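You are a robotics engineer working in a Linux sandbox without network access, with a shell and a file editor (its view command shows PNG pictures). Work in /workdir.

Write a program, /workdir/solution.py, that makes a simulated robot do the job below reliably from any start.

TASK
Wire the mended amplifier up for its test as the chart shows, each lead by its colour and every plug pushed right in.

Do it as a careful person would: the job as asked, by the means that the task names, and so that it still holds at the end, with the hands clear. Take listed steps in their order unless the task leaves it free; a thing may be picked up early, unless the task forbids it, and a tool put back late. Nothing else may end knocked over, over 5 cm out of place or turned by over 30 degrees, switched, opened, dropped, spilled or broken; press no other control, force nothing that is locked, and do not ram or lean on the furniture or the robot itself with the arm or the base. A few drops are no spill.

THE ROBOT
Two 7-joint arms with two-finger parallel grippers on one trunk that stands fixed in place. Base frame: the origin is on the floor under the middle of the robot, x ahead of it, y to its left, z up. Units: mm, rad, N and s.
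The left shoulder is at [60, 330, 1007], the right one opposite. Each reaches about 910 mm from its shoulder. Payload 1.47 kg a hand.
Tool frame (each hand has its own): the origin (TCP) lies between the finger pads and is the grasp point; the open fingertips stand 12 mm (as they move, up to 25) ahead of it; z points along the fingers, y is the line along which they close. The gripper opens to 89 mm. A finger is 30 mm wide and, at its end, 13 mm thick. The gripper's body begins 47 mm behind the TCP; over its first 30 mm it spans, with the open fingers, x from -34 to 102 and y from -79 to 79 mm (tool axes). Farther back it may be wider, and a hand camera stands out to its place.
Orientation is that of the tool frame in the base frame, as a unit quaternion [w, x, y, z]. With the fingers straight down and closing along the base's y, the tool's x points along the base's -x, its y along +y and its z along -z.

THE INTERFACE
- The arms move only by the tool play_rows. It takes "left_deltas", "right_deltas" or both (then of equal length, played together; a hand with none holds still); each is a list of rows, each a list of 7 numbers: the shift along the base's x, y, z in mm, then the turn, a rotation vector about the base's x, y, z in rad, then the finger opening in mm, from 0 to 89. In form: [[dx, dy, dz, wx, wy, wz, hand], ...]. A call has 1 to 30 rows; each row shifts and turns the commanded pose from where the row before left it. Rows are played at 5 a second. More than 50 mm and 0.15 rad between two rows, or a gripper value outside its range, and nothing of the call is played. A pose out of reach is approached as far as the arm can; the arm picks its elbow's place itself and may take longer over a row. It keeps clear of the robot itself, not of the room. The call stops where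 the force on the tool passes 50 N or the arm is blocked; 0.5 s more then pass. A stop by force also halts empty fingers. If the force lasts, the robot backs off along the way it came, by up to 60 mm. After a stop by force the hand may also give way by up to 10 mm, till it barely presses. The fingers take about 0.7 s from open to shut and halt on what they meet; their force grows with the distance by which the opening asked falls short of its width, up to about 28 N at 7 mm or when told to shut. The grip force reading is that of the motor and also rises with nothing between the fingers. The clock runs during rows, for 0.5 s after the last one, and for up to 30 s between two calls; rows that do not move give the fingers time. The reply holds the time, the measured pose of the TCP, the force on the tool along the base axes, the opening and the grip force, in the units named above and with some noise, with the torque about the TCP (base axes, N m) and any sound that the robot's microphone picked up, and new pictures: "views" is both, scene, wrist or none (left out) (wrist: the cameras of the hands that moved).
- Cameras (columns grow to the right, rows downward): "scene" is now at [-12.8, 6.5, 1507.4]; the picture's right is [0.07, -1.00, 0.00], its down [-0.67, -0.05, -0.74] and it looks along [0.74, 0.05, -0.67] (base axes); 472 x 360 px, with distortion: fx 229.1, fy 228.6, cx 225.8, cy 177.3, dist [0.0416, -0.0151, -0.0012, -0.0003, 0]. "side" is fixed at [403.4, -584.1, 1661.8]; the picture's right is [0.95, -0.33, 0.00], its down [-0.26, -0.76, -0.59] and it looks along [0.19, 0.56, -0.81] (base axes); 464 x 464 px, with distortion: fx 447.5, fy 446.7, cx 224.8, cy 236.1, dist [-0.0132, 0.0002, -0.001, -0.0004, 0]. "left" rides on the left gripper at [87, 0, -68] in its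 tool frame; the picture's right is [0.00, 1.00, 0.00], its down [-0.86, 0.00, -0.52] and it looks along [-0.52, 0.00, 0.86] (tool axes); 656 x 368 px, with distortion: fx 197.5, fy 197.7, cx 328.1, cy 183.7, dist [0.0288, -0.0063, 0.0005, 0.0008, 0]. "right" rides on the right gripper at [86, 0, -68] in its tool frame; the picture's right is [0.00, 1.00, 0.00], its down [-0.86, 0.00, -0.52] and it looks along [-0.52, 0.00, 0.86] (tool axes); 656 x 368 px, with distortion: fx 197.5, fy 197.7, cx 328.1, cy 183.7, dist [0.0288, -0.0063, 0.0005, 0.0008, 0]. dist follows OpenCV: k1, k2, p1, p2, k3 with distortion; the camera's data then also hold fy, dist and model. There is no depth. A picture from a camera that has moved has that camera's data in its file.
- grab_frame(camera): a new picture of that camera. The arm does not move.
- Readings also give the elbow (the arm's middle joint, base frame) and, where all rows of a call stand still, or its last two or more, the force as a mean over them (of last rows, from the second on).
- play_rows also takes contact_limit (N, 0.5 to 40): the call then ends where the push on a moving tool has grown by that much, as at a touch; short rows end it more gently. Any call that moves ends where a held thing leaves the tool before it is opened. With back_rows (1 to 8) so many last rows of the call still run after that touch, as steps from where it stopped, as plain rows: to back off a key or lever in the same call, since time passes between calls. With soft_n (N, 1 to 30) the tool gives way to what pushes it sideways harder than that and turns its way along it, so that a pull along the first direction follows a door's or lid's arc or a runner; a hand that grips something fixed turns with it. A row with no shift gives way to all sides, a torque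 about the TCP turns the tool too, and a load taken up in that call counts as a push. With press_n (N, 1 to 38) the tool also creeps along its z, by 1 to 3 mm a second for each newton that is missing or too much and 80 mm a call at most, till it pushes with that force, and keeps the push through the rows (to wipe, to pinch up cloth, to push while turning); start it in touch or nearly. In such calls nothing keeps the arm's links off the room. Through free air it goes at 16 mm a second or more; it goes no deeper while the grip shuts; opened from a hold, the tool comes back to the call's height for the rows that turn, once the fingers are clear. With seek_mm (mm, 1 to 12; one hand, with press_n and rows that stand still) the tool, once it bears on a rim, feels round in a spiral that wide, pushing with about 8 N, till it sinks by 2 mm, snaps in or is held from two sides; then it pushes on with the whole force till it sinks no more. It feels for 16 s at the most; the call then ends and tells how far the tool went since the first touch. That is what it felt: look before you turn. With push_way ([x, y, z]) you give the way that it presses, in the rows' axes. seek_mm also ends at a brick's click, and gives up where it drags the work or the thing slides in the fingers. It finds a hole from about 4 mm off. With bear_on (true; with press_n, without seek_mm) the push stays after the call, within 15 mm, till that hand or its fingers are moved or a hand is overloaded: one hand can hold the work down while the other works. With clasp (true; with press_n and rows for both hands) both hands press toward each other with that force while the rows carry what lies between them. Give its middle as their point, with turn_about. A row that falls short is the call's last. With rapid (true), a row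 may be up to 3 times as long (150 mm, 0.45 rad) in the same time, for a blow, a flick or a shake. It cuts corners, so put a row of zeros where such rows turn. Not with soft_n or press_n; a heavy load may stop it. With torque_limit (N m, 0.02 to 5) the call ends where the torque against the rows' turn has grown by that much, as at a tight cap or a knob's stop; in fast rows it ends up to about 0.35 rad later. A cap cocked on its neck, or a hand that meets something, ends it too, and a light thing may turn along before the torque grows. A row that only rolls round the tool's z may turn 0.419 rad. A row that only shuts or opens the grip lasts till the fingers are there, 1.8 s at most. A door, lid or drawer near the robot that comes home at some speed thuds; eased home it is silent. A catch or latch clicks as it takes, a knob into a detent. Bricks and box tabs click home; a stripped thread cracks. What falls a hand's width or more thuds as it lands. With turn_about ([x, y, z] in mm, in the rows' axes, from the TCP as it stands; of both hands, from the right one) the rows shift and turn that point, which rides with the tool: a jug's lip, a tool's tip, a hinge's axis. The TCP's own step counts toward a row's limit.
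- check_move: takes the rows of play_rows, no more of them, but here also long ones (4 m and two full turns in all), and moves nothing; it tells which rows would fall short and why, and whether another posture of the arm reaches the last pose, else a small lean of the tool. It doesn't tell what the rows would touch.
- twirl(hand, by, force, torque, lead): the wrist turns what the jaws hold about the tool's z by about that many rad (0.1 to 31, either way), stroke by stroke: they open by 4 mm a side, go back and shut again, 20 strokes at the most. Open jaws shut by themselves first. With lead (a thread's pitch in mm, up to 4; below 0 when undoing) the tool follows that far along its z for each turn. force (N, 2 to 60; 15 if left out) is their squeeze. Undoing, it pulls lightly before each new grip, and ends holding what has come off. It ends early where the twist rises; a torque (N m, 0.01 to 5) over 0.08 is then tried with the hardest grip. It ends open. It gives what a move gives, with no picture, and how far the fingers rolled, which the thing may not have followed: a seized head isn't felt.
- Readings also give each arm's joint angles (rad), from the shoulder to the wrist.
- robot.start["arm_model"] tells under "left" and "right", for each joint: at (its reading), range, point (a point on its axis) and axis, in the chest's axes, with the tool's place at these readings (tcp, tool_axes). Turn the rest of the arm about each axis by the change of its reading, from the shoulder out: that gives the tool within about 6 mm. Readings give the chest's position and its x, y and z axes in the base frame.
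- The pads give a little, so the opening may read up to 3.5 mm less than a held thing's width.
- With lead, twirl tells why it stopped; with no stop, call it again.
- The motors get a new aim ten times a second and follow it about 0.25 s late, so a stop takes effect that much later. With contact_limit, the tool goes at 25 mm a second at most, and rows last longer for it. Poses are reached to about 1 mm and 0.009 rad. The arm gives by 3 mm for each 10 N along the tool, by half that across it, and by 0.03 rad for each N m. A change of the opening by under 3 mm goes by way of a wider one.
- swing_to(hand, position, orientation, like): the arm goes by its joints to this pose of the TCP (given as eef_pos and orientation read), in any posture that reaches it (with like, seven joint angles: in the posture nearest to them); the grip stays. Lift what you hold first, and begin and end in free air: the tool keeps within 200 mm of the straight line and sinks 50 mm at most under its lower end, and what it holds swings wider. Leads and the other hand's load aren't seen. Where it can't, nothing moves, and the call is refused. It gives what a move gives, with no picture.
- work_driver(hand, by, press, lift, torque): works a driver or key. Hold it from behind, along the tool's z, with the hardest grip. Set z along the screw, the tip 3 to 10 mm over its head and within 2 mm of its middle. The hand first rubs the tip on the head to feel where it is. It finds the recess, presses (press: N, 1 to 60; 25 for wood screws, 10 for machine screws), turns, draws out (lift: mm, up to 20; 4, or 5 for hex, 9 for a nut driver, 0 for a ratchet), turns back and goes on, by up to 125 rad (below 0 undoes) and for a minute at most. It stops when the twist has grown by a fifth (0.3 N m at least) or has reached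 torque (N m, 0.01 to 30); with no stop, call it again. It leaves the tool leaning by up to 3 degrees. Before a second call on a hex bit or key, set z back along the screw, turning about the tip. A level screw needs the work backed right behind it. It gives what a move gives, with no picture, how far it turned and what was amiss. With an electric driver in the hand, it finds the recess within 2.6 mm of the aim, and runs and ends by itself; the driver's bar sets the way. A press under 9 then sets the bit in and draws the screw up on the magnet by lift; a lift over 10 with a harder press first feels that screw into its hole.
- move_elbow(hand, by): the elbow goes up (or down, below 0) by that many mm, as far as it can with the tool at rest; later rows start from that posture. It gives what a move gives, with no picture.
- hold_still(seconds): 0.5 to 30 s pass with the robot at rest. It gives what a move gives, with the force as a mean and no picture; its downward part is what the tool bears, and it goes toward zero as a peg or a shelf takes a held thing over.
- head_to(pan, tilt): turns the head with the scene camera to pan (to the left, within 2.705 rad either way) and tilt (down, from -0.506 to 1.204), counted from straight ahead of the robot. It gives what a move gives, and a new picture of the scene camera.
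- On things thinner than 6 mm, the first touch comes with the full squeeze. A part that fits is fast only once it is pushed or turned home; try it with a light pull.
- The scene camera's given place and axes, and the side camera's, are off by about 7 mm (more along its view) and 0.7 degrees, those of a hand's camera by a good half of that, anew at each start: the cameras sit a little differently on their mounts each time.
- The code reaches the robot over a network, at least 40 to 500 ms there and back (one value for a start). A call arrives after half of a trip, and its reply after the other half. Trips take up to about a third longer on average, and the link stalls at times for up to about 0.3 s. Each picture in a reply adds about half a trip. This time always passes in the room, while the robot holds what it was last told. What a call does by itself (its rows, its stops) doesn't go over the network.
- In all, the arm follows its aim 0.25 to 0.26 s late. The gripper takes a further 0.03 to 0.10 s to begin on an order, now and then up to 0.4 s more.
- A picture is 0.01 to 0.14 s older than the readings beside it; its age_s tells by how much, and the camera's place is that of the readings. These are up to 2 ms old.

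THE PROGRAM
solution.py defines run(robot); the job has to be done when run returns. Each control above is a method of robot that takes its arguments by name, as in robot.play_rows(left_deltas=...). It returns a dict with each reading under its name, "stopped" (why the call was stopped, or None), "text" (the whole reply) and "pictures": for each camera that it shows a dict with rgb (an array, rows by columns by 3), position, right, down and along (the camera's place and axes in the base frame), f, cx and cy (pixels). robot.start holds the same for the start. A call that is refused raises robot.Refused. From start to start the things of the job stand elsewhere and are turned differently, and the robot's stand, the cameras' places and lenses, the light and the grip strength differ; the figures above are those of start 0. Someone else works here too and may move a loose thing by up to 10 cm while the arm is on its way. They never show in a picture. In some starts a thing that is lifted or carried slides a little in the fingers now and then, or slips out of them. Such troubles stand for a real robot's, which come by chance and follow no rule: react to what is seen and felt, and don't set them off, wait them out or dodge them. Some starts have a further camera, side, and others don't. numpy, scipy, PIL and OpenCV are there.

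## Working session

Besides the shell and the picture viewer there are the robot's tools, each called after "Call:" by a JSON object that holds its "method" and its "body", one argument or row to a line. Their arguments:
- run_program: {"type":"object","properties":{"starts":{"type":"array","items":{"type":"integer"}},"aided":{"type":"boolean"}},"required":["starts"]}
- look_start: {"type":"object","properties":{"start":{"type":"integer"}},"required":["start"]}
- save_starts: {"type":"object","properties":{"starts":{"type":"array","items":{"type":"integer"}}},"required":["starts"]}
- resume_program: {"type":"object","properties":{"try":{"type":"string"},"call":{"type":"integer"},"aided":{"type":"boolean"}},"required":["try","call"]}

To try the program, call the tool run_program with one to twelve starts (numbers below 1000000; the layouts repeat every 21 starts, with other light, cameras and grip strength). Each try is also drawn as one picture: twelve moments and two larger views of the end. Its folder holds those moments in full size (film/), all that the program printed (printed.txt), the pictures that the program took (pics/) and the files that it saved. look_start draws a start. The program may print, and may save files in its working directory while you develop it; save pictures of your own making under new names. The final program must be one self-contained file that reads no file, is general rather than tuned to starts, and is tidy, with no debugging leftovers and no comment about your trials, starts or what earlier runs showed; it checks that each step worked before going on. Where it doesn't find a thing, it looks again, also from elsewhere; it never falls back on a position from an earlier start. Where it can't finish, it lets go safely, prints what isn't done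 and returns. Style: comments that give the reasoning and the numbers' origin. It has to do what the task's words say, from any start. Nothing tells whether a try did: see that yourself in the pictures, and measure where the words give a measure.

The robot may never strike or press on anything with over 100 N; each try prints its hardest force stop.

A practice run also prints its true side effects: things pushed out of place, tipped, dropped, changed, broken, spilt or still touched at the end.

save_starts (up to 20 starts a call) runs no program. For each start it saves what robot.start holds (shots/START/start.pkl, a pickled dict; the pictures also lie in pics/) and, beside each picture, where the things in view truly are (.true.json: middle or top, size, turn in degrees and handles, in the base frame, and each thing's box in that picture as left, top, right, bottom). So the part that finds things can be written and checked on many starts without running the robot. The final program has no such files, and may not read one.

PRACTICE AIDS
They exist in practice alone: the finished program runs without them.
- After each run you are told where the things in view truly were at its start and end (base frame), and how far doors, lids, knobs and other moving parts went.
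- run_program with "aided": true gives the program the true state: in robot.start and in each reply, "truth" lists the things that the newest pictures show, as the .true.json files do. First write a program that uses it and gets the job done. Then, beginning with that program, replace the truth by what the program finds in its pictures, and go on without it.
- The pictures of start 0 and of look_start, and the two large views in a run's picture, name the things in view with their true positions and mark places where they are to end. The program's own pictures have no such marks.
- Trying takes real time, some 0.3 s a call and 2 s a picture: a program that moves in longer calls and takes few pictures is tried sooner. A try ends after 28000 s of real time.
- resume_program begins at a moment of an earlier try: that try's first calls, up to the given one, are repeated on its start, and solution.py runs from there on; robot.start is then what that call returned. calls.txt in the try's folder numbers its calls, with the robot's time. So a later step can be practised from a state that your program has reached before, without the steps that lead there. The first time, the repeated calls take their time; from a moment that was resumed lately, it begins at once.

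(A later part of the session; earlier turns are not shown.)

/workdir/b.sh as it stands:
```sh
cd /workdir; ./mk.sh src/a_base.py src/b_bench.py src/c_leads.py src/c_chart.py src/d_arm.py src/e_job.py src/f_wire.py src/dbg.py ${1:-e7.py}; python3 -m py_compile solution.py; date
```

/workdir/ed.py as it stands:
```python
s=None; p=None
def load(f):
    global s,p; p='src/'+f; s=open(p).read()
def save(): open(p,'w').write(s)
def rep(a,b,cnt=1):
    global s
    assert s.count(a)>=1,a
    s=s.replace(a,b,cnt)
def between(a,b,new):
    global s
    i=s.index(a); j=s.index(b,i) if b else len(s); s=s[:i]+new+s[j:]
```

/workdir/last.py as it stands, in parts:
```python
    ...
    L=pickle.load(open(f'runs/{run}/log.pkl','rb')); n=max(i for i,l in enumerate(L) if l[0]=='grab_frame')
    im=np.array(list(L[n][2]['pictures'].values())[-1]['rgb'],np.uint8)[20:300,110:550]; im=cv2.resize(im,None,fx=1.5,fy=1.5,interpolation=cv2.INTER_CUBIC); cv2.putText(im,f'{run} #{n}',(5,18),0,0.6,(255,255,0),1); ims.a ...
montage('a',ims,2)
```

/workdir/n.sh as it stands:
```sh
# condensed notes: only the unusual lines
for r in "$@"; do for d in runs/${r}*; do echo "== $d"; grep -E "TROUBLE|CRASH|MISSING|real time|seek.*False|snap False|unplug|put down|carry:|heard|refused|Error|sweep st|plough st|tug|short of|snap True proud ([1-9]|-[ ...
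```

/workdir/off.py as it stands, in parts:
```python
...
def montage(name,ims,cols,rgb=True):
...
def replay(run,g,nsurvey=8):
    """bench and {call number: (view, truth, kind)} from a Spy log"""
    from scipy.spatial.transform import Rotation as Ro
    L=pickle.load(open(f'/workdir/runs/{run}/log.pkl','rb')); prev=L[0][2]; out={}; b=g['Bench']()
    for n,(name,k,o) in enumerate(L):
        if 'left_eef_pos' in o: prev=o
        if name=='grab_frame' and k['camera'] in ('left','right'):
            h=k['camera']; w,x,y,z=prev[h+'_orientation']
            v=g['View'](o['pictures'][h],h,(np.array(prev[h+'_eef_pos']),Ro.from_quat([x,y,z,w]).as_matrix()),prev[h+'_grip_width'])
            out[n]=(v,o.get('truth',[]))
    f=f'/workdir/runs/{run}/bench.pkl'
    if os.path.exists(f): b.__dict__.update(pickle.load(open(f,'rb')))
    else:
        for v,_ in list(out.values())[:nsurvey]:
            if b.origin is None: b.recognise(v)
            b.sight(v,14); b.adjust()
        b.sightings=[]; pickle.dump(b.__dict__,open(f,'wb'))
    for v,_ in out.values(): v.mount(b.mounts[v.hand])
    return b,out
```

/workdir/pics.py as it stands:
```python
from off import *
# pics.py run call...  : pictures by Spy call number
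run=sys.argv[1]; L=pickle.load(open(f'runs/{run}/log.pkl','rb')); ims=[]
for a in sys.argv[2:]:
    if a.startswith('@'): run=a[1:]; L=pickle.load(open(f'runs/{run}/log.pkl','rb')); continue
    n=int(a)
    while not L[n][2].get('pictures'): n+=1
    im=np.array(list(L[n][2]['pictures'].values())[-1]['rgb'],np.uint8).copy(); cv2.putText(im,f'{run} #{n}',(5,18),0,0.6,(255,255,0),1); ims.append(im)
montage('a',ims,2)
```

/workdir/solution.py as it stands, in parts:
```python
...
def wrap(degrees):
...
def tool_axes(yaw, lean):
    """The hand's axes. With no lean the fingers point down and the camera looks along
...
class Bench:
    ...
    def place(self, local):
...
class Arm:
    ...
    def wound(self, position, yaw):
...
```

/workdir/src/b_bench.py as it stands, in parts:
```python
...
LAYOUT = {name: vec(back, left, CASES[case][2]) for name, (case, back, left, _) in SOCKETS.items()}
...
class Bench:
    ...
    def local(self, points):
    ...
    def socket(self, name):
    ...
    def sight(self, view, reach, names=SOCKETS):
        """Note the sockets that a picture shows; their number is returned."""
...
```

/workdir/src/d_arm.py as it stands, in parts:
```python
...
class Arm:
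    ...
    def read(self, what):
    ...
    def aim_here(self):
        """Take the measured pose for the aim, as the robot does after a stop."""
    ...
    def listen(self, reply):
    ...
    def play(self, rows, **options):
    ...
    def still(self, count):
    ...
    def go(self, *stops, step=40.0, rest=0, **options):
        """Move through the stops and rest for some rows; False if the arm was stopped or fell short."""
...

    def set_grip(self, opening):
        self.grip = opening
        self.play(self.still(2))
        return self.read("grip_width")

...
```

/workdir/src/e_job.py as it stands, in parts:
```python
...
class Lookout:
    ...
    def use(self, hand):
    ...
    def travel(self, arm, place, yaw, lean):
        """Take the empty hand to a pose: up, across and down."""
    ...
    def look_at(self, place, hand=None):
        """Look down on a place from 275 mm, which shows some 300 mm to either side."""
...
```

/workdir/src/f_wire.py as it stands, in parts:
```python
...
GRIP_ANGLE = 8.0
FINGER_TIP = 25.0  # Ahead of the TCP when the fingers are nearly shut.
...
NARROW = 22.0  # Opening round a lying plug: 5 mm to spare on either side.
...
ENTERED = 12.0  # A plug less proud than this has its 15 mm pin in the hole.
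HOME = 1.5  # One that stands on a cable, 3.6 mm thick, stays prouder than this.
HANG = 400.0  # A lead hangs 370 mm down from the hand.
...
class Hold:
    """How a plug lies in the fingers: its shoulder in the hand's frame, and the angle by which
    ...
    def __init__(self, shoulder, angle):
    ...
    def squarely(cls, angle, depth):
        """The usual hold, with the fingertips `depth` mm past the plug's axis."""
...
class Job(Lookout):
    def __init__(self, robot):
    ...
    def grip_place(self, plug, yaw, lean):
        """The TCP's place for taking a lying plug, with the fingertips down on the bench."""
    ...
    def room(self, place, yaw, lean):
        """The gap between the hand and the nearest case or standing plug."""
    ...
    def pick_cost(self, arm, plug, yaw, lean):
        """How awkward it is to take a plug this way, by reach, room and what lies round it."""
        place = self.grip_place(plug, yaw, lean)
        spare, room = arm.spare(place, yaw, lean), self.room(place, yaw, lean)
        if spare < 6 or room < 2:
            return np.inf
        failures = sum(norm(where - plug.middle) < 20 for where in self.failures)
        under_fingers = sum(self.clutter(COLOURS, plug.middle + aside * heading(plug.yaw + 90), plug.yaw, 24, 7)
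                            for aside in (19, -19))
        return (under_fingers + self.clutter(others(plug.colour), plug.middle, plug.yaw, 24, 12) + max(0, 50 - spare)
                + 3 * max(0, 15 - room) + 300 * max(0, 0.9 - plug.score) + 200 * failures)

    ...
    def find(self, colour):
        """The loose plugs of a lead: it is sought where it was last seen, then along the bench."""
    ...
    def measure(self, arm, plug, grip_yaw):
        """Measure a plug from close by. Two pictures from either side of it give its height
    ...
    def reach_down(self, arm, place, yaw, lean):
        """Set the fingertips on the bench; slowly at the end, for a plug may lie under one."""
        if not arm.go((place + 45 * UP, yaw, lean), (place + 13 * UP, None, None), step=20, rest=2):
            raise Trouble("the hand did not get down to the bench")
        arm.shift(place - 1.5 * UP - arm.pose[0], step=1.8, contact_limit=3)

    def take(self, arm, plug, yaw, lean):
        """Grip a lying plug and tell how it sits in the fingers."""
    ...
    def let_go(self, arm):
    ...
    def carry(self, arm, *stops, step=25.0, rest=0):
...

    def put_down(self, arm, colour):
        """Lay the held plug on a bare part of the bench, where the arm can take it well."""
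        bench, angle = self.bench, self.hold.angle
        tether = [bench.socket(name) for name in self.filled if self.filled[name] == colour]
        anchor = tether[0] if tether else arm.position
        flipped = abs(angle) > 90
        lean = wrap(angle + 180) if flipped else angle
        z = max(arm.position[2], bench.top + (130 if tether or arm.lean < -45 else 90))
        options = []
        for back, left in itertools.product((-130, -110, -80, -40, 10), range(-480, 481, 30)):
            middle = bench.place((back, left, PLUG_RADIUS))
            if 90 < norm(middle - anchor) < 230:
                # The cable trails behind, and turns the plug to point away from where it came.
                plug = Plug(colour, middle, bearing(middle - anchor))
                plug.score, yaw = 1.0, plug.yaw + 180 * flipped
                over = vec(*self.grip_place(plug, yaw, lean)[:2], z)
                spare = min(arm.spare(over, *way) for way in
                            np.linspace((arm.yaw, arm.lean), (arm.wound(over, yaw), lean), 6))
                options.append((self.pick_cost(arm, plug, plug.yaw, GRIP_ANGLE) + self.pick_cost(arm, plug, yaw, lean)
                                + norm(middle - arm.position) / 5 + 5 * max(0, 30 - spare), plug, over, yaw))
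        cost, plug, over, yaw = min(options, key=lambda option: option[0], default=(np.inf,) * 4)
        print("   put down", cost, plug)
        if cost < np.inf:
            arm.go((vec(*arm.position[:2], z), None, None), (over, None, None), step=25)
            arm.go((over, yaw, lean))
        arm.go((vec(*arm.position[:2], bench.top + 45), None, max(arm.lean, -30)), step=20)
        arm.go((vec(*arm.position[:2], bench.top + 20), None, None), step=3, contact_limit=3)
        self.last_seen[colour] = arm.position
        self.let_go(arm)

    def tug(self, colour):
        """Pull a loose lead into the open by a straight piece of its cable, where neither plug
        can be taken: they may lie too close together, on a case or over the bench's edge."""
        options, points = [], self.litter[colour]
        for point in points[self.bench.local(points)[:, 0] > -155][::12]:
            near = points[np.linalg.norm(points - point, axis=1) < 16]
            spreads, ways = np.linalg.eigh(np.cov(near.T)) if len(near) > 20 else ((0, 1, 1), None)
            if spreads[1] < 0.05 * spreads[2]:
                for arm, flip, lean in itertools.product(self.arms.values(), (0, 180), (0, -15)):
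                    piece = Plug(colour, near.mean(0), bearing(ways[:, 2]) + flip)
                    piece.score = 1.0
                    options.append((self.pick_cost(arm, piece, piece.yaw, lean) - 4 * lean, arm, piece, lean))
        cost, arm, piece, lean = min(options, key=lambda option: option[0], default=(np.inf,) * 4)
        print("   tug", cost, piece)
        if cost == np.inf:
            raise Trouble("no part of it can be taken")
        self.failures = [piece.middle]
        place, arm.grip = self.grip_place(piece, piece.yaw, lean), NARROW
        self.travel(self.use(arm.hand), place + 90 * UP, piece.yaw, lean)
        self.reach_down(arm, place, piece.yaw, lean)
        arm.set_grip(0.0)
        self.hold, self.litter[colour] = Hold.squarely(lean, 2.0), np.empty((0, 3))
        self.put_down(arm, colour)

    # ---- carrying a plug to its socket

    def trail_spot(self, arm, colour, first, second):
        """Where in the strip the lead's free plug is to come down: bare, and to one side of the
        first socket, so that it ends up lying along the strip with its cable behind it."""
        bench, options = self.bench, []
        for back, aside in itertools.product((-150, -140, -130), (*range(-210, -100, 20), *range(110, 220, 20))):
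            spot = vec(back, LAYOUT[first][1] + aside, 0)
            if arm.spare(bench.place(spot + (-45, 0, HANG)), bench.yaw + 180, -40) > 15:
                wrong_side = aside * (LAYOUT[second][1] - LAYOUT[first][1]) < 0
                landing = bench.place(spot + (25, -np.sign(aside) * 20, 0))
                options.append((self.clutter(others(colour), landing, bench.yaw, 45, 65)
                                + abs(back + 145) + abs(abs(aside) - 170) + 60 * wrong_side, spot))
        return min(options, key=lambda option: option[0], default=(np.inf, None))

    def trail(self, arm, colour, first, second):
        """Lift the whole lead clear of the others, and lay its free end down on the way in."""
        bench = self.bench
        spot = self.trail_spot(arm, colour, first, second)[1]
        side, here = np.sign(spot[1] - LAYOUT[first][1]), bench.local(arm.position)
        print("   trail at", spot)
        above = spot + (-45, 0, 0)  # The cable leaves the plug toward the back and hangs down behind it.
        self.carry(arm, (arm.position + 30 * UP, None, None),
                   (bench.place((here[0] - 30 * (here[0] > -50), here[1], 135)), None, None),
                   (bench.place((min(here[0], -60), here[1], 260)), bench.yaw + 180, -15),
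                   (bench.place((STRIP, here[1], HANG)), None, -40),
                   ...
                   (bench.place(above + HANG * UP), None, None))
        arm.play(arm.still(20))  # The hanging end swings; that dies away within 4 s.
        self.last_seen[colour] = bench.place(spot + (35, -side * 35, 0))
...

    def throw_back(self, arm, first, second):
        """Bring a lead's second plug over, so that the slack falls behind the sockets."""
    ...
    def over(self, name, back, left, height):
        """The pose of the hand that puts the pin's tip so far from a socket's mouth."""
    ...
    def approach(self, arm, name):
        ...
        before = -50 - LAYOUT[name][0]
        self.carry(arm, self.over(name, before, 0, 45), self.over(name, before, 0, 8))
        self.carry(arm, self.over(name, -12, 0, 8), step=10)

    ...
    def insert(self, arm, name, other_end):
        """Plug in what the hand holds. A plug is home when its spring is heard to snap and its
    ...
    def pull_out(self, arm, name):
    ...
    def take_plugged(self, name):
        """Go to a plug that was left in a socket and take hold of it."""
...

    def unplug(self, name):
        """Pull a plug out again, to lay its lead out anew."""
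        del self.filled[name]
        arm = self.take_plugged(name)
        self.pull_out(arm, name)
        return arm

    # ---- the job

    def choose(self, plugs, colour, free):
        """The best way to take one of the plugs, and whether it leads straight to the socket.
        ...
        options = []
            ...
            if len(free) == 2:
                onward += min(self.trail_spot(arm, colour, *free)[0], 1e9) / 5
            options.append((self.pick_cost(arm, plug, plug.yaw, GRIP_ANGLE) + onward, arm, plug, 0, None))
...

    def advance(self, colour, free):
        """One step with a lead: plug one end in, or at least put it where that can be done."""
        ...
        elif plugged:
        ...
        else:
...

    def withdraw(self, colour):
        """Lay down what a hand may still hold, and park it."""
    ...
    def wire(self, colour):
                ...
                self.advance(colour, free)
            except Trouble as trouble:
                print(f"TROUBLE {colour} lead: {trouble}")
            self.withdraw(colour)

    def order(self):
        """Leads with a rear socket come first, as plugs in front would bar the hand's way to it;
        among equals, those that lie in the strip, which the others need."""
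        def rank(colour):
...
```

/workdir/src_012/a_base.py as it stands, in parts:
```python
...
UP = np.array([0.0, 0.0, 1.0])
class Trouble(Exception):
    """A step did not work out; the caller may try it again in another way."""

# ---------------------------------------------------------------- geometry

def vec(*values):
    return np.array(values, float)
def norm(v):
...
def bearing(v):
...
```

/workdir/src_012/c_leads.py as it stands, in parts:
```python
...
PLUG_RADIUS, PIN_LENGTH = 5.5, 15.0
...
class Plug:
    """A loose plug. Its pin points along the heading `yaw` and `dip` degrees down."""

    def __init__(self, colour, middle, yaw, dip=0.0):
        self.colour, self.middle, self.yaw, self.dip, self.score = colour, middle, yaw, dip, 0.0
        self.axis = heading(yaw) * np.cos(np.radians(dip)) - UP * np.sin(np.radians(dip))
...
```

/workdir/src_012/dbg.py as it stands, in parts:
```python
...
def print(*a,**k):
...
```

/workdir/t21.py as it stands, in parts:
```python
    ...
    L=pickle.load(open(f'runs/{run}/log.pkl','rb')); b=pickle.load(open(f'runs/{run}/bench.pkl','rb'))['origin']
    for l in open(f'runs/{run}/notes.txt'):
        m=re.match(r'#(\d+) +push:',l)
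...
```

```bash
cd /workdir && cp -r src src_014 && cat > p1.py <<'E'
import ed
ed.load('d_arm.py')
ed.rep('''    def set_grip(self, opening):''','''    def raise_wrist(self):
        """The wrist stands off the tool's axis away from the forearm. Where it hangs below
        that axis, a lower elbow swings it round to the side."""
        for _ in range(4):
            last = self.read("joint angles")[6]
            if (self.axes @ (np.cos(last), np.sin(last), 0))[2] < 0.2:
                break
            self.reply = self.listen(self.robot.move_elbow(hand=self.hand, by=-60))
            self.aim_here()

    def set_grip(self, opening):''')
ed.save()
ed.load('f_wire.py')
ed.rep('''HOME = 1.5  # One that stands on a cable, 3.6 mm thick, stays prouder than this.''',
 '''HOME = 0.9  # One that is right in is measured within 0.5 mm; its spring snaps at 1.5 mm.''')
ed.rep("+ 200 * failures)","+ 300 * failures)")
ed.rep("(place + 13 * UP, None, None), step=20, rest=2)","(place + 18 * UP, None, None), step=20, rest=2)")
ed.rep('''        if cost < np.inf:
            arm.go((vec(*arm.position[:2], z), None, None), (over, None, None), step=25)
            arm.go((over, yaw, lean))
''','''        # The lead may be caught or drawn taut on the way, so the hand stops at a light pull.
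        if cost < np.inf and arm.go((vec(*arm.position[:2], z), None, None), (over, None, None), step=5, contact_limit=6):
            arm.go((over, yaw, lean))
''')
ed.between('    def tug(self, colour):','    # ---- carrying a plug','''    def cable_grips(self, colour):
        """Ways to take a lead by a straight piece of its cable, best a little behind a plug."""
        points = self.litter[colour]
        for point in points[self.bench.local(points)[:, 0] > -155][::12]:
            near = points[np.linalg.norm(points - point, axis=1) < 16]
            spreads, ways = np.linalg.eigh(np.cov(near.T)) if len(near) > 20 else ((0, 1, 1), None)
            if spreads[1] < 0.05 * spreads[2]:
                for arm, flip, lean in itertools.product(self.arms.values(), (0, 180), (0, -15)):
                    piece = Plug(colour, near.mean(0), bearing(ways[:, 2]) + flip)
                    piece.score, astray = 1.0, abs(norm(point - self.last_seen[colour]) - 65)
                    yield self.pick_cost(arm, piece, piece.yaw, lean) - 4 * lean + 2 * astray, arm, piece, lean

    def tug(self, arm, piece, lean):
        """Pull a lead into the open by its cable."""
        self.failures.append(piece.middle)
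        place, arm.grip = self.grip_place(piece, piece.yaw, lean), NARROW
        self.travel(self.use(arm.hand), place + 90 * UP, piece.yaw, lean)
        self.reach_down(arm, place, piece.yaw, lean)
        if not 1.5 < arm.set_grip(0.0) < 13.2:
            self.let_go(arm)
            raise Trouble("the fingers did not close on the cable")
        self.hold, self.litter[piece.colour] = Hold.squarely(lean, 2.0), np.empty((0, 3))
        self.put_down(arm, piece.colour)

''')
ed.rep("itertools.product((-150, -140, -130), (*range","itertools.product((-143, -135), (*range")
ed.rep("+ abs(back + 145) + abs","+ abs(back + 143) + abs")
ed.rep("arm.play(arm.still(20))  # The hanging end swings; that dies away within 4 s.","arm.play(arm.still(30))  # The hanging end swings by some 80 mm; that dies away within 6 s.")
ed.rep('''        self.carry(arm, self.over(name, before, 0, 45), self.over(name, before, 0, 8))
''','''        self.carry(arm, self.over(name, before, 0, 45))
        if LAYOUT[name][0] > 0:  # At a rear socket a low wrist would come down on the bench's edge.
            arm.raise_wrist()
        self.carry(arm, self.over(name, before, 0, 8))
''')
ed.between('    def unplug(self, name):','    # ---- the job','''    def unplug(self, name):
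        """Pull a plug out again and lay it down, to begin its lead anew."""
        colour = self.filled.pop(name)
        arm = self.take_plugged(name)
        self.pull_out(arm, name)
        self.put_down(arm, colour)

''')
ed.between('    def advance(self, colour, free):','    def withdraw','''    def rearrange(self, colour, plugged, rival):
        """Move a lead whose plugs are hard to take: they may lie too close to another lead or to
        a case, or out of sight. Returns False if taking a plug, at the cost `rival`, is still best."""
        cost, *grip = min(self.cable_grips(colour), key=lambda option: option[0], default=(np.inf,))
        cost += 400 + 100 * len(self.failures)
        print("   rearrange", rival, cost, grip[1:])
        if plugged and min(cost, rival) > 1300:
            print("   unplug", plugged)
            self.failures.clear()
            self.unplug(plugged)
        elif cost < rival:
            self.tug(*grip)
        elif rival == np.inf:
            raise Lost("no part of it can be taken")
        else:
            return False
        return True

    def advance(self, colour, free):
        """One step with a lead: plug one end in, or at least put it where that can be done."""
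        cost, arm, plug, flip, lean = self.choose(self.find(colour), colour, free)
        plugged = next((name for name in self.chart[colour] if name in self.filled), None)
        if cost > 500 and self.rearrange(colour, plugged, cost):
            return
        print(f"   {arm.hand} takes {plug} cost {cost:.0f} flip {flip} lean {lean}")
        self.failures.append(plug.middle)
        plug = self.measure(self.use(arm.hand), plug, plug.yaw + flip)
        self.hold = self.take(arm, plug, plug.yaw + flip, max(GRIP_ANGLE - plug.dip, 0) if lean is None else lean)
        self.litter[colour] = np.empty((0, 3))
        if lean is not None:
            return self.put_down(arm, colour)
        if plugged:
            self.throw_back(arm, plugged, free[0])
            self.insert(arm, free[0], self.bench.socket(plugged))
        else:
            self.trail(arm, colour, *free)
            self.insert(arm, free[0], self.last_seen[colour])
        self.filled[free[0]] = colour
        self.failures.clear()
        self.look_at(self.bench.socket(free[0]) - (30, 0, 0), arm.hand); print("   AFTER", free[0])  # DEBUG

''')
ed.rep("onward += min(self.trail_spot(arm, colour, *free)[0], 1e9) / 5","onward += self.trail_spot(arm, colour, *free)[0] / 5")
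ed.rep('''            except Trouble as trouble:
                print(f"TROUBLE {colour} lead: {trouble}")
            self.withdraw(colour)
''','''            except Trouble as trouble:
                print(f"TROUBLE {colour} lead: {trouble}")
                if isinstance(trouble, Lost):
                    return
            finally:
                self.withdraw(colour)
''')
ed.save()
ed.load('a_base.py')
ed.rep('''

# ---------------------------------------------------------------- geometry''','''

class Lost(Trouble):
    """A lead is out of sight or reach; trying again at once is of no use."""


# ---------------------------------------------------------------- geometry''')
ed.save()
E
python3 p1.py && bash b.sh && grep -h "takes" runs/01[234]*/notes.txt | sed 's/.*cost //' | awk '{b=int(($1+100)/100)*100-100; c[b" "($5=="None"?"direct":"move")]++} END{for(k in c) print k, c[k]}' | sort -n | tr '\n' ';'
```

```text
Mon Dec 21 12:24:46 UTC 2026
-100 direct 101;0 direct 67;100 direct 7;200 direct 3;300 direct 1;400 direct 6;400 move 14;500 direct 2;600 direct 5;700 direct 3;800 direct 3;900 direct 1;1000 direct 4;1200 direct 1;1400 direct 1;1600 direct 1;1800 direct 1;2000 direct 1;2200 direct 1;
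```

```bash
cd /workdir && cat > p2.py <<'E'
import ed
ed.load('f_wire.py')
ed.between('    def put_down(self, arm, colour):','    def cable_grips','''    def put_down(self, arm, colour):
        """Lay the held plug on a bare part of the bench, where the arm can take it well."""
        bench, hold = self.bench, self.hold
        tether = [bench.socket(name) for name in self.filled if self.filled[name] == colour]
        anchor = tether[0] if tether else arm.position + arm.axes @ hold.shoulder
        flipped = abs(hold.angle) > 90
        lean = wrap(hold.angle + 180 * flipped)
        z = max(arm.position[2], bench.top + (130 if tether or arm.lean < -45 else 90))
        options = []
        for back, left in itertools.product((-130, -110, -80, -40, 10), range(-480, 481, 30)):
            middle = bench.place((back, left, PLUG_RADIUS))
            if 90 < norm((middle - anchor)[:2]) < 230:
                # The cable trails behind, and turns the plug to point away from where it came.
                plug = Plug(colour, middle, bearing(middle - anchor), score=1.0)
                yaw = plug.yaw + 180 * flipped
                over = vec(*(plug.shoulder - tool_axes(yaw, lean) @ hold.shoulder)[:2], z)
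                spare = min(arm.spare(over, *way) for way in
                            np.linspace((arm.yaw, arm.lean), (arm.wound(over, yaw), lean), 6))
                if self.room(vec(*over[:2], bench.top + FINGER_TIP), yaw, lean) > 2:
                    options.append((min(self.pick_cost(arm, plug, plug.yaw, GRIP_ANGLE), 1000)
                                    + min(self.pick_cost(arm, plug, yaw, lean), 1000)
                                    + norm(middle - arm.position) / 5 + 5 * max(0, 30 - spare), over, yaw))
        if options:
            cost, over, yaw = min(options, key=lambda option: option[0])
            print("   put down", round(cost), bench.local(over), round(yaw))
            # The lead may be caught or drawn taut on the way, so the hand stops at a light pull.
            if arm.go((vec(*arm.position[:2], z), None, None), (over, None, None), step=5, contact_limit=6):
                arm.go((over, yaw, lean))
        arm.go((vec(*arm.position[:2], bench.top + 20), None, max(arm.lean, -30)), step=4, contact_limit=4)
        self.last_seen[colour] = arm.position + arm.axes @ hold.shoulder
        self.let_go(arm)

''')
ed.rep('''                    piece = Plug(colour, near.mean(0), bearing(ways[:, 2]) + flip)
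                    piece.score, astray = 1.0, abs(norm(point - self.last_seen[colour]) - 65)
''','''                    piece = Plug(colour, near.mean(0), bearing(ways[:, 2]) + flip, score=1.0)
                    astray = abs(norm(point - self.last_seen[colour]) - 65)
''')
ed.rep('''        self.hold, self.litter[piece.colour] = Hold.squarely(lean, 2.0), np.empty((0, 3))
''','''        # This counts as a hold of the plug that hangs on the cable, ahead of the fingers or behind.
        to_plug = self.last_seen[piece.colour] - piece.middle
        way = 1 if to_plug @ piece.axis > 0 else -1
        self.hold = Hold(vec(-way * min(norm(to_plug) + 15, 110), 0, FINGER_TIP), lean + 90 * (1 - way))
        self.litter[piece.colour] = np.empty((0, 3))
''')
ed.save()
ed.load('c_leads.py')
ed.rep("def __init__(self, colour, middle, yaw, dip=0.0):","def __init__(self, colour, middle, yaw, dip=0.0, score=0.0):")
ed.rep("colour, middle, yaw, dip, 0.0","colour, middle, yaw, dip, score")
ed.save()
E
python3 p2.py && bash b.sh && python3 -m pyflakes solution.py 2>&1 | head
```

```text
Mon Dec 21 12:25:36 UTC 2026
python3.13: No module named pyflakes
```

Call:
{"method": "run_program", "body": {
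  "starts": [3,109,113,114],
  "aided": true
}}

```text
start 3: the program ran to its end; ended at 2445 s after 1112 calls; force stops 0; side effects: none; picture: runs/016_start3/film.png
truly, at the start (base frame, mm): red test lead middle [600.0, -21.0, 745.0]; red plug middle [598.0, 91.0, 748.0], turned -143.0 degrees; red plug middle [556.0, 60.0, 748.0], turned -143.0 degrees; black test lead middle [747.0, -320.0, 745.0]; black plug middle [638.0, -334.0, 748.0], turned -72.0 degrees; black plug middle [655.0, -382.0, 748.0], turned -66.0 degrees; yellow test lead middle [508.0, -171.0, 743.0]; yellow plug middle [587.0, -94.0, 748.0], turned 148.0 degrees; yellow plug middle [543.0, -66.0, 748.0], turned 148.0 degrees; green test lead middle [759.0, 396.0, 745.0]; green plug middle [648.0, 403.0, 748.0], turned -80.0 degrees; green plug middle [657.0, 352.0, 748.0], turned -80.0 degrees; blue test lead middle [523.0, 289.0, 744.0]; blue plug middle [525.0, 179.0, 748.0], turned 14.0 degrees; blue plug middle [575.0, 192.0, 748.0], turned 14.0 degrees; white test lead middle [702.0, 491.0, 745.0]
truly, at the end (base frame, mm): red test lead middle [725.0, 142.0, 829.0]; red plug middle [670.0, 195.0, 804.0], turned -93.0 degrees; red plug middle [715.0, 105.0, 790.0], turned -91.0 degrees; black test lead middle [683.0, 98.0, 811.0]; black plug middle [670.0, 165.0, 804.0], turned 85.0 degrees; black plug middle [715.0, 75.0, 790.0], turned -90.0 degrees; yellow test lead middle [664.0, 177.0, 817.0]; yellow plug middle [670.0, 105.0, 790.0], turned -159.0 degrees; yellow plug middle [670.0, 295.0, 796.0], turned -80.0 degrees; green test lead middle [705.0, 161.0, 834.0]; green plug middle [670.0, 75.0, 790.0], turned -91.0 degrees; green plug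 middle [670.0, 265.0, 796.0], turned 91.0 degrees; blue test lead middle [735.0, -27.0, 811.0]; blue plug middle [670.0, -35.0, 786.0], turned 113.0 degrees; blue plug middle [715.0, 15.0, 790.0], turned -89.0 degrees; white test lead middle [673.0, -110.0, 816.0]

start 109: the program ran to its end; ended at 3110 s after 1394 calls; force stops 0; side effects: none; picture: runs/016_start109/film.png
truly, at the start (base frame, mm): red test lead middle [530.0, 76.0, 745.0]; red plug middle [583.0, 173.0, 748.0], turned 165.0 degrees; red plug middle [533.0, 187.0, 748.0], turned 165.0 degrees; black test lead middle [747.0, -345.0, 745.0]; black plug middle [658.0, -280.0, 748.0], turned -113.0 degrees; black plug middle [638.0, -328.0, 748.0], turned -113.0 degrees; yellow test lead middle [550.0, 3.0, 745.0]; yellow plug middle [581.0, 109.0, 748.0], turned 177.0 degrees; yellow plug middle [529.0, 112.0, 748.0], turned 177.0 degrees; green test lead middle [805.0, 443.0, 745.0]; green plug middle [695.0, 456.0, 748.0], turned -83.0 degrees; blue test lead middle [559.0, 396.0, 745.0]; blue plug middle [529.0, 290.0, 748.0], turned -3.0 degrees; blue plug middle [581.0, 288.0, 748.0], turned -3.0 degrees; white test lead middle [777.0, 640.0, 745.0]; white plug middle [673.0, 601.0, 748.0], turned -56.0 degrees
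truly, at the end (base frame, mm): red test lead middle [717.0, 163.0, 828.0]; red plug middle [715.0, 155.0, 790.0], turned -90.0 degrees; red plug middle [670.0, 245.0, 804.0], turned -91.0 degrees; black test lead middle [702.0, 131.0, 820.0]; black plug middle [715.0, 125.0, 790.0], turned -91.0 degrees; black plug middle [670.0, 215.0, 804.0], turned -91.0 degrees; yellow test lead middle [700.0, 244.0, 858.0]; yellow plug middle [670.0, 155.0, 790.0], turned -90.0 degrees; yellow plug middle [670.0, 345.0, 796.0], turned -83.0 degrees; green test lead middle [679.0, 216.0, 833.0]; green plug middle [670.0, 125.0, 790.0], turned -90.0 degrees; green plug middle [670.0, 315.0, 796.0], turned -44.0 degrees; blue test lead middle [735.0, 23.0, 811.0]; blue plug middle [670.0, 15.0, 786.0], turned 113.0 degrees; blue plug middle [715.0, 65.0, 790.0], turned -89.0 degrees; white test lead middle [682.0, -32.0, 832.0]

start 113: the program ran to its end; ended at 2246 s after 1110 calls; force stops 0; side effects: none; picture: runs/016_start113/film.png
truly, at the start (base frame, mm): red test lead middle [587.0, -76.0, 751.0]; red plug middle [617.0, -26.0, 748.0], turned 176.0 degrees; red plug middle [565.0, -23.0, 748.0], turned 176.0 degrees; black test lead middle [714.0, -439.0, 745.0]; black plug middle [609.0, -403.0, 748.0], turned -96.0 degrees; black plug middle [604.0, -454.0, 748.0], turned -96.0 degrees; yellow test lead middle [577.0, -209.0, 745.0]; yellow plug middle [610.0, -104.0, 748.0], turned 176.0 degrees; yellow plug middle [558.0, -100.0, 748.0], turned 176.0 degrees; green test lead middle [819.0, 404.0, 745.0]; green plug middle [712.0, 375.0, 748.0], turned -61.0 degrees; green plug middle [737.0, 329.0, 748.0], turned -61.0 degrees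; blue test lead middle [588.0, 330.0, 745.0]; blue plug middle [542.0, 229.0, 748.0], turned -11.0 degrees; blue plug middle [593.0, 220.0, 748.0], turned -11.0 degrees; white test lead middle [753.0, 534.0, 745.0]
truly, at the end (base frame, mm): red test lead middle [595.0, 87.0, 747.0]; red plug middle [523.0, 70.0, 748.0], turned 66.0 degrees; red plug middle [557.0, 88.0, 748.0], turned 137.0 degrees; black test lead middle [685.0, 43.0, 821.0]; black plug middle [670.0, 115.0, 804.0], turned 91.0 degrees; black plug middle [715.0, 25.0, 793.0], turned -90.0 degrees; yellow test lead middle [676.0, 138.0, 822.0]; yellow plug middle [670.0, 245.0, 796.0], turned 120.0 degrees; yellow plug middle [670.0, 55.0, 790.0], turned -90.0 degrees; green test lead middle [699.0, 115.0, 840.0]; green plug middle [670.0, 25.0, 790.0], turned -90.0 degrees; green plug middle [670.0, 215.0, 796.0], turned -17.0 degrees; blue test lead middle [711.0, -23.0, 814.0]; blue plug middle [715.0, -35.0, 790.0], turned -89.0 degrees; blue plug middle [670.0, -85.0, 786.0], turned 110.0 degrees; white test lead middle [651.0, -161.0, 809.0]

start 114: the program ran to its end; ended at 1077 s after 533 calls; force stops 0; side effects: none; picture: runs/016_start114/film.png
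truly, at the start (base frame, mm): red test lead middle [522.0, -56.0, 744.0]; red plug middle [578.0, 39.0, 748.0], turned 163.0 degrees; red plug middle [529.0, 54.0, 748.0], turned 163.0 degrees; black test lead middle [725.0, -388.0, 745.0]; black plug middle [611.0, -393.0, 748.0], turned -61.0 degrees; black plug middle [636.0, -439.0, 748.0], turned -61.0 degrees; yellow test lead middle [607.0, -239.0, 745.0]; yellow plug middle [590.0, -130.0, 748.0], turned -158.0 degrees; yellow plug middle [542.0, -149.0, 748.0], turned -158.0 degrees; green test lead middle [762.0, 353.0, 745.0]; green plug middle [652.0, 353.0, 748.0], turned -76.0 degrees; green plug middle [664.0, 303.0, 748.0], turned -76.0 degrees; blue test lead middle [607.0, 287.0, 745.0]; blue plug middle [570.0, 183.0, 748.0], turned -6.0 degrees; blue plug middle [622.0, 177.0, 748.0], turned -6.0 degrees; white test lead middle [728.0, 484.0, 745.0]
truly, at the end (base frame, mm): red test lead middle [741.0, 127.0, 839.0]; red plug middle [715.0, 55.0, 790.0], turned -90.0 degrees; red plug middle [670.0, 145.0, 804.0], turned 91.0 degrees; black test lead middle [696.0, 28.0, 821.0]; black plug middle [715.0, 25.0, 790.0], turned -90.0 degrees; black plug middle [670.0, 115.0, 804.0], turned -89.0 degrees; yellow test lead middle [661.0, 134.0, 819.0]; yellow plug middle [670.0, 245.0, 796.0], turned 135.0 degrees; yellow plug middle [670.0, 55.0, 790.0], turned -91.0 degrees; green test lead middle [685.0, 106.0, 860.0]; green plug middle [670.0, 25.0, 790.0], turned -90.0 degrees; green plug middle [670.0, 215.0, 796.0], turned -158.0 degrees; blue test lead middle [707.0, -59.0, 826.0]; blue plug middle [715.0, -35.0, 790.0], turned -90.0 degrees; blue plug middle [670.0, -85.0, 786.0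], turned 45.0 degrees; white test lead middle [672.0, -176.0, 817.0]
```

```bash
cd /workdir; sed -i 's/|tug|/|rearrange|/' n.sh; W=120 bash n.sh 016_start3 016_start114; grep -c leant runs/016*/calls.log
```

```text
== runs/016_start3
#110 seek: [0.4 1. 4.1] False
#241 seek: [-0. 1. 2.4] False
#243 push: snap False proud 1.7 F 7.4 w 11.8 [-6.5 -2.8 22.7] 1.8
#255 seek: [-3. 1. 5.] False
#258 push: snap False proud 3.3 F 1.1 w 12.0 [-9.2 3.9 16.5] 3.3 [-5.6 2.1 18.6] 3.2
#273 push: snap False proud 3.1 F -4.0 w 11.8 [-6.1 2.9 9.3] 4.5 [-6. 4.4 14.1] 2.8 [-7.5 3.8 19.5] 2.1
#287 push: snap False proud 2.5 F 3.5 w 11.8 [-5.8 3.2 14.7] 3.0 [-6.8 3. 20.2] 2.1
#292 TROUBLE yellow lead: the plug did not go in
#292 put down 24 [-101.4 58.7 130. ] 171
#325 push: snap False proud 2.1 F 0.8 w 12.1 [-0.2 1.7 12.8] 2.6 [-2.1 2.2 18.7] 2.1
#340 push: snap False proud 2.7 F -0.7 w 12.2 [-6.7 1.7 9.2] 4.9 [-3.6 2.4 12.9] 3.0 [-4.4 3.2 19.9] 2.2
#354 push: snap False proud 2.2 F 2.1 w 12.1 [-0.8 0.5 13.1] 2.8 [-2.5 1.1 19.5] 2.0
#369 push: snap False proud 2.0 F 2.8 w 12.3 [-5.9 2.6 15.7] 2.0 [-5.4 3. 17.2] 1.9 [-3.6 1.1 19.6] 1.7
#374 TROUBLE yellow lead: the plug did not go in
#374 put down 24 [-101.4 58.7 130. ] 171
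#407 push: snap False proud 2.7 F 1.9 w 11.5 [-4. 2.2 13.8] 3.1 [-2.3 2.8 18.5] 2.6
#422 push: snap False proud 2.5 F 2.8 w 11.4 [-3.6 2.2 13.5] 3.1 [-2.5 2.7 17.2] 2.4 [-1.8 1.1 20. ] 2.3
#436 push: snap False proud 2.9 F 1.5 w 11.5 [-4.1 2.9 12.8] 3.1 [-3.4 1.8 19.4] 2.6
#450 push: snap False proud 3.0 F 1.2 w 11.7 [-2.7 1.9 13.4] 3.0 [-3.6 1. 18.7] 2.7
#455 put down 25 [-102.1 3.6 130. ] -155
#488 push: snap False proud 3.6 F 3.1 w 11.6 [-2.6 1.7 13.3] 3.0 [-2.4 2.5 18. ] 2.1
#503 push: snap False proud 3.4 F -2.8 w 11.4 [-6.8 4.2 8.9] 5.1 [-3.4 3. 13.4] 3.2 [-4.4 3.1 19.4] 2.7
#517 push: snap False proud 2.9 F 2.3 w 11.9 [-5. 3.5 16.5] 3.2 [-3. 2.2 18.3] 3.0
#531 push: snap False proud 2.5 F 0.8 w 11.6 [-4.1 3.6 12.7] 3.2 [-5.3 3. 20.6] 2.1
#536 put down 26 [-102.1 86.4 130. ] 155
#545 rearrange 508.0 861.4619644041873 [(518,178,744.0 y-176 d0 s1.00), 0]
#545 left takes (560,149,747.5 y-176 d0 s0.92) cost 508 flip 0 lean -12
#552 put down 19 [-110. 179.9 90. ] 80
#580 TROUBLE yellow lead: the plug is not where it was seen
#652 ['heard: thud, thud']
#652 carry: stopped in row 23 (left hand): the held thing left the tool; the commanded pose is now the measured one 0.0
#652 TROUBLE yellow lead: the plug was not carried to its place
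#655 rearrange 565.4059646779277 1305.4554260979019 [(545,199,744.0 y142 d0 s1.00), 0]
#672 TROUBLE yellow lead: the pin did not meet the case
#672 put down 20 [-103. 31.1 130. ] -171
#705 push: snap False proud 9.9 F 1.5 w 12.0 [-2.8 0.6 13.8] 9.7 [-5.3 0.9 20.4] 9.6
#720 push: snap False proud 2.1 F 1.3 w 11.4 [-3.9 2.7 15.2] 2.8 [-2.7 2.7 17.5] 2.4 [-0.8 2.1 18.6] 2.0
#732 seek: [0.5 0.9 3. ] False
#735 push: snap False proud 2.7 F 2.5 w 11.6 [-5.7 2. 13.6] 2.9 [-3.2 1.2 18.7] 2.8
#747 seek: [-0.8 0.9 2.5] False
#749 push: snap False proud 2.0 F 8.9 w 11.6 [ 1. 1.6 19.8] 2.0
#754 put down 26 [-121.3 31.1 130. ] -173
#786 seek: [ 7. -0. 8.1] False
#788 push: snap False proud 7.8 F 7.4 w 11.7 [-5. 7.1 21.7] 7.6
#795 sweep stopped [-18.1 9.7 1.5] [-0.8, -2.6, -0.5]
#797 plough stopped [17.7 1.2 0.7] [-2.5, -0.1, 0.0]
#801 seek: [ 4.8 1.8 10.1] False
#803 push: snap False proud 8.9 F 8.0 w 11.8 [-4.8 4.6 21.2] 8.8
#809 TROUBLE yellow lead: no plug stands in the socket
#813 rearrange 712.7668852987589 1731.4771193323804 [(592,135,744.0 y75 d0 s1.00), 0]
#813 left takes (567,247,747.5 y148 d0 s0.90) cost 713 flip 0 lean -12
#820 put down 23 [-110. 299.4 90. ] 86
#913 seek: [-1.3 1.4 6.8] False
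#916 push: snap False proud 7.0 F 2.6 w 11.4 [-12.3 -3.7 20.1] 6.8 [-8.4 -2.4 19.3] 6.9
#928 seek: [1.2 1.3 4. ] False
#1112 MISSING []
#1112 real time 4179
== runs/016_start114
#185 left takes (583,126,747.4 y125 d0 s0.90) cost 412 flip 0 lean -12
#192 put down 6 [-110.8 120.5 130. ] 146
#292 right takes (771,-349,747.4 y-150 d0 s0.97) cost 412 flip 0 lean -12
#299 put down 23 [ 10.4 -419.7 90. ] -146
#486 push: snap False proud 1.9 F 1.9 w 11.7 [-1.8 -0.1 15.5] 3.0 [-0.9 -0.7 18.4] 1.8
#498 seek: [-0.8 1.2 3.4] False
#502 push: snap False proud 2.5 F 1.3 w 11.7 [-4.1 0.4 14.2] 3.0 [-1.3 -0.2 17.4] 2.5 [-1.7 1. 20.1] 2.2
#533 MISSING []
#533 real time 1537
runs/016_start109/calls.log:0
runs/016_start113/calls.log:0
runs/016_start114/calls.log:0
runs/016_start3/calls.log:0
```

```bash
cd /workdir && W=120 bash n.sh 016_start113 | head -60
```

```text
== runs/016_start113
#70 rearrange inf inf [(684,80,744.2 y-175 d0 s1.00), 0]
#70 unplug amplifier V+
#78 ['heard: pop']
#79 put down 26 [-71.3 31.1 130. ] -173
#126 rearrange inf inf []
#126 unplug amplifier V+
#132 ['heard: pop']
#133 put down 26 [-71.3 31.1 130. ] -173
#166 seek: [0. 0.7 3.9] False
#169 push: snap True proud 1.7 F 1.5 w 11.6 [-7. 4.3 15.3] 1.9 [-4.8 3.4 18.8] 1.7*
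#182 push: snap True proud 1.0 F 2.1 w 11.4 [-3.5 2. 14. ] 1.1*
#210 rearrange inf inf [(677,79,744.2 y178 d0 s1.00), 0]
#226 rearrange inf 581.16134252789 [(603,95,744.2 y-15 d0 s1.00), 0]
#232 put down 14 [-102.2 64.6 90. ] -171
#249 TROUBLE red lead: the fingers did not close on one plug
#265 rearrange 798.764227602306 inf []
#273 TROUBLE red lead: the fingers did not close on one plug
#277 rearrange 1094.764227602306 inf []
#289 rearrange 1407.5642276023061 inf []
#301 rearrange 1690.764227602306 inf []
#313 rearrange 2004.364227602306 1452.784026798991 [(557,66,744.2 y164 d0 s1.00), 0]
#319 TROUBLE red lead: the fingers did not close on the cable
#345 seek: [4.2 0.9 5.1] False
#416 push: snap False proud 2.4 F 1.8 w 11.5 [-2.9 -2.3 12.8] 4.4 [-5.7 -3.5 17. ] 2.7 [-5.5 -2.2 19. ] 2.5
#430 push: snap True proud 3.1 F 1.6 w 11.6 [-4.1 -2.4 10.3] 3.1 [-6.1 -2.8 16.6] 1.7*
#442 seek: [-0.9 0.7 2.9] False
#551 right takes (760,-306,747.7 y-154 d0 s0.96) cost 423 flip 0 lean -12
#558 put down 23 [ 10.2 -389.8 90. ] -136
#788 rearrange 773.964227602306 965.5033476826936 [(559,67,744.2 y-10 d0 s1.00), 0]
#800 rearrange 1053.964227602306 1056.730749951301 [(562,66,744.2 y-5 d0 s1.00), 0]
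#812 rearrange 1381.964227602306 inf []
#824 rearrange 1669.964227602306 inf []
#836 rearrange 1965.964227602306 1338.4312800921236 [(557,67,744.2 y-13 d0 s1.00), 0]
#844 TROUBLE red lead: the fingers did not close on the cable
#848 rearrange 1965.964227602306 inf []
#860 rearrange 2277.964227602306 1876.1004179839474 [(560,67,744.2 y-10 d0 s1.00), 0]
#872 rearrange 2269.964227602306 2262.7748296102163 [(557,68,744.2 y-14 d0 s1.00), 0]
#884 rearrange 2281.964227602306 1730.2637697589125 [(604,70,744.2 y22 d0 s1.00), 0]
#894 rearrange 2253.964227602306 2071.5963160901165 [(602,66,744.2 y20 d0 s1.00), 0]
#904 rearrange 2241.964227602306 2487.569300199139 [(606,65,744.2 y29 d0 s1.00), 0]
#916 rearrange 2533.964227602306 inf [(613,72,744.2 y-127 d0 s1.00), 0]
#972 rearrange 539.7250066557615 949.0623373123664 [(604,65,744.2 y26 d0 s1.00), 0]
#984 rearrange 737.964227602306 inf [(617,78,744.2 y-115 d0 s1.00), 0]
#996 rearrange 844.9391097150058 1187.8524860656678 [(607,67,744.2 y32 d0 s1.00), 0]
#1008 rearrange 1033.964227602306 inf [(616,77,744.2 y-116 d0 s1.00), 0]
#1020 rearrange 1139.8065659497695 inf [(610,69,744.2 y-140 d0 s1.00), 0]
#1032 rearrange 1333.964227602306 inf [(617,77,744.2 y-114 d0 s1.00), 0]
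#1044 rearrange 1430.2164021398703 1674.7979585132036 [(609,68,744.2 y-143 d0 s1.00), -15]
#1056 rearrange 1633.964227602306 1674.7651402638828 [(606,66,744.2 y28 d0 s1.00), 0]
#1068 rearrange 1724.8174882554586 1775.1978146517938 [(606,66,744.2 y29 d0 s1.00), 0]
#1080 rearrange 1929.964227602306 inf [(616,75,744.2 y-121 d0 s1.00), 0]
#1092 rearrange 2033.2875406326357 1982.9092327315138 [(606,66,744.2 y28 d0 s1.00), 0]
#1110 MISSING ['supply +12 V', 'amplifier V+']
#1110 real time 3148
```

```bash
cd /workdir && W=120 bash n.sh 016_start109 | head -50; cat zoom.py
```

```text
== runs/016_start109
#110 seek: [3.6 0. 4.9] False
#340 right takes (735,-248,747.5 y-170 d0 s0.97) cost 412 flip 0 lean -12
#347 put down 21 [ -40.1 -360. 90. ] 180
#418 left takes (681,606,747.5 y-145 d0 s0.96) cost 412 flip 0 lean -12
#425 put down 22 [ 10. 389.8 90. ] -84
#451 TROUBLE white lead: the plug is not where it was seen
#669 TROUBLE white lead: the fingers did not close on one plug
#689 TROUBLE white lead: the plug is not where it was seen
#749 push: snap False proud 8.9 F 8.6 w 11.7 [-2.1 2. 12.1] 7.7 [-3.3 1.4 17.2] 6.2 [-3.7 2.3 19.5] 5.1
#755 TROUBLE white lead: the pin did not meet the case
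#755 put down 30 [-121.4 -148.2 130. ] -168
#1037 rearrange 646.7804543578761 2212.545244916846 [(577,-462,744.0 y-179 d0 s1.00), 0]
#1063 rearrange 644.0832443913147 2312.0704797429494 [(576,-462,744.0 y-179 d0 s1.00), 0]
#1298 seek: [ 5.8 0.1 11.3] False
#1302 push: snap False proud 10.9 F 3.8 w 11.7 [-10.8 5.3 20.3] 10.6 [-5.7 3.1 17.5] 10.5 [-5. 1.6 17.9] 10.5
#1309 sweep stopped [-16.7 -24. 1. ] [-0.4, 1.2, 0.3]
#1318 push: snap True proud 1.5 F 0.4 w 11.6 [-2.5 2.8 10.3] 2.9* [-2.4 1.1 12.5] 1.4* [-5.2 1.7 17. ] 1.4*
#1322 ['heard: pop']
#1342 right takes (588,-137,747.5 y-120 d0 s0.97) cost 424 flip 0 lean -24
#1349 put down 8 [-110.9 -240.9 130. ] -134
#1394 MISSING []
#1394 real time 3837
from off import *
g=source('a_base','b_bench','c_leads'); globals().update({k:v for k,v in g.items() if not k.startswith('__')})
# zoom.py run:call:socket ...
ims=[]; C={}
for a in sys.argv[1:]:
    run,n,name=a.split(':'); n=int(n)
    if run not in C: C[run]=replay(run,g)
    b,V=C[run]; k=min(k for k in V if k>=n); v=V[k][0]; u,w=v.pixels(b.socket(name))
    im=cv2.getRectSubPix(v.rgb,(110,90),(float(u),float(w))); im=cv2.resize(im,None,fx=4,fy=4,interpolation=cv2.INTER_CUBIC)
    cv2.circle(im,(220,180),3,(255,0,255),-1); cv2.putText(im,f'{run} #{k} {name}',(5,18),0,0.5,(0,255,255),1); ims.append(im)
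montage('a',ims,3)
```

```bash
cd /workdir && grep -n "AFTER" runs/016_start3/notes.txt | cut -d: -f2 | tr '\n' ';' | sed 's/ \+/ /g'; python3 pics.py 016_start3 212 304 386 467 940 1105
```

```text
#54 AFTER amplifier V+;#83 AFTER supply +12 V;#118 AFTER amplifier SPK+;#149 AFTER meter A;#183 AFTER amplifier GND;#212 AFTER supply 0 V;#859 AFTER amplifier IN;#892 AFTER amplifier SPK-;#936 AFTER speaker -;#971 AFTER amplifier COM;#1001 AFTER generator COM;#1037 AFTER meter COM;#1065 AFTER speaker +;#1100 AFTER generator OUT;
```

View /workdir/v/a.png

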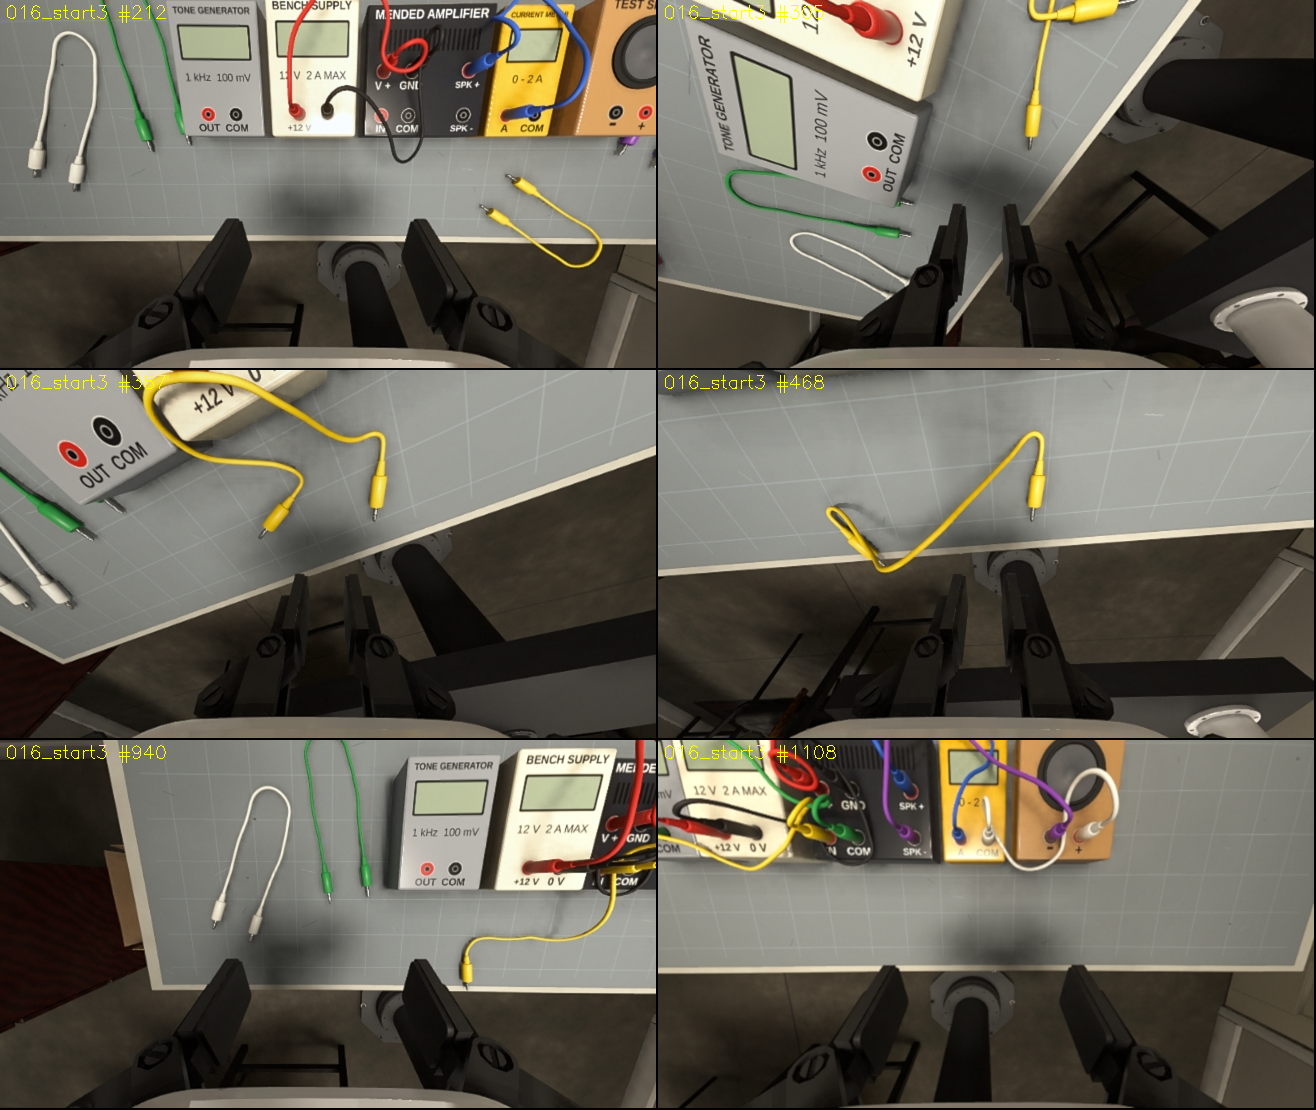

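```bash
cd /workdir && cat > after.py <<'E'
from off import *
import re
# after.py "socket" runs : crop of the AFTER picture
name=sys.argv[1]; ims=[]
for run in sys.argv[2:]:
    run=run.split('/')[-1]
    m=[l for l in open(f'runs/{run}/notes.txt') if 'AFTER '+name in l]
    if not m: continue
    n=int(re.match(r'#(\d+)',m[-1])[1]); L=pickle.load(open(f'runs/{run}/log.pkl','rb'))
    im=np.array(list(L[n][2]['pictures'].values())[-1]['rgb'],np.uint8)[:200,190:520].copy(); cv2.putText(im,f'{run} #{n}',(5,192),0,0.5,(255,255,0),1); ims.append(im)
montage('a',ims,4)
E
python3 after.py "supply 0 V" runs/01[2346]_*
```

```text
(no output)
```

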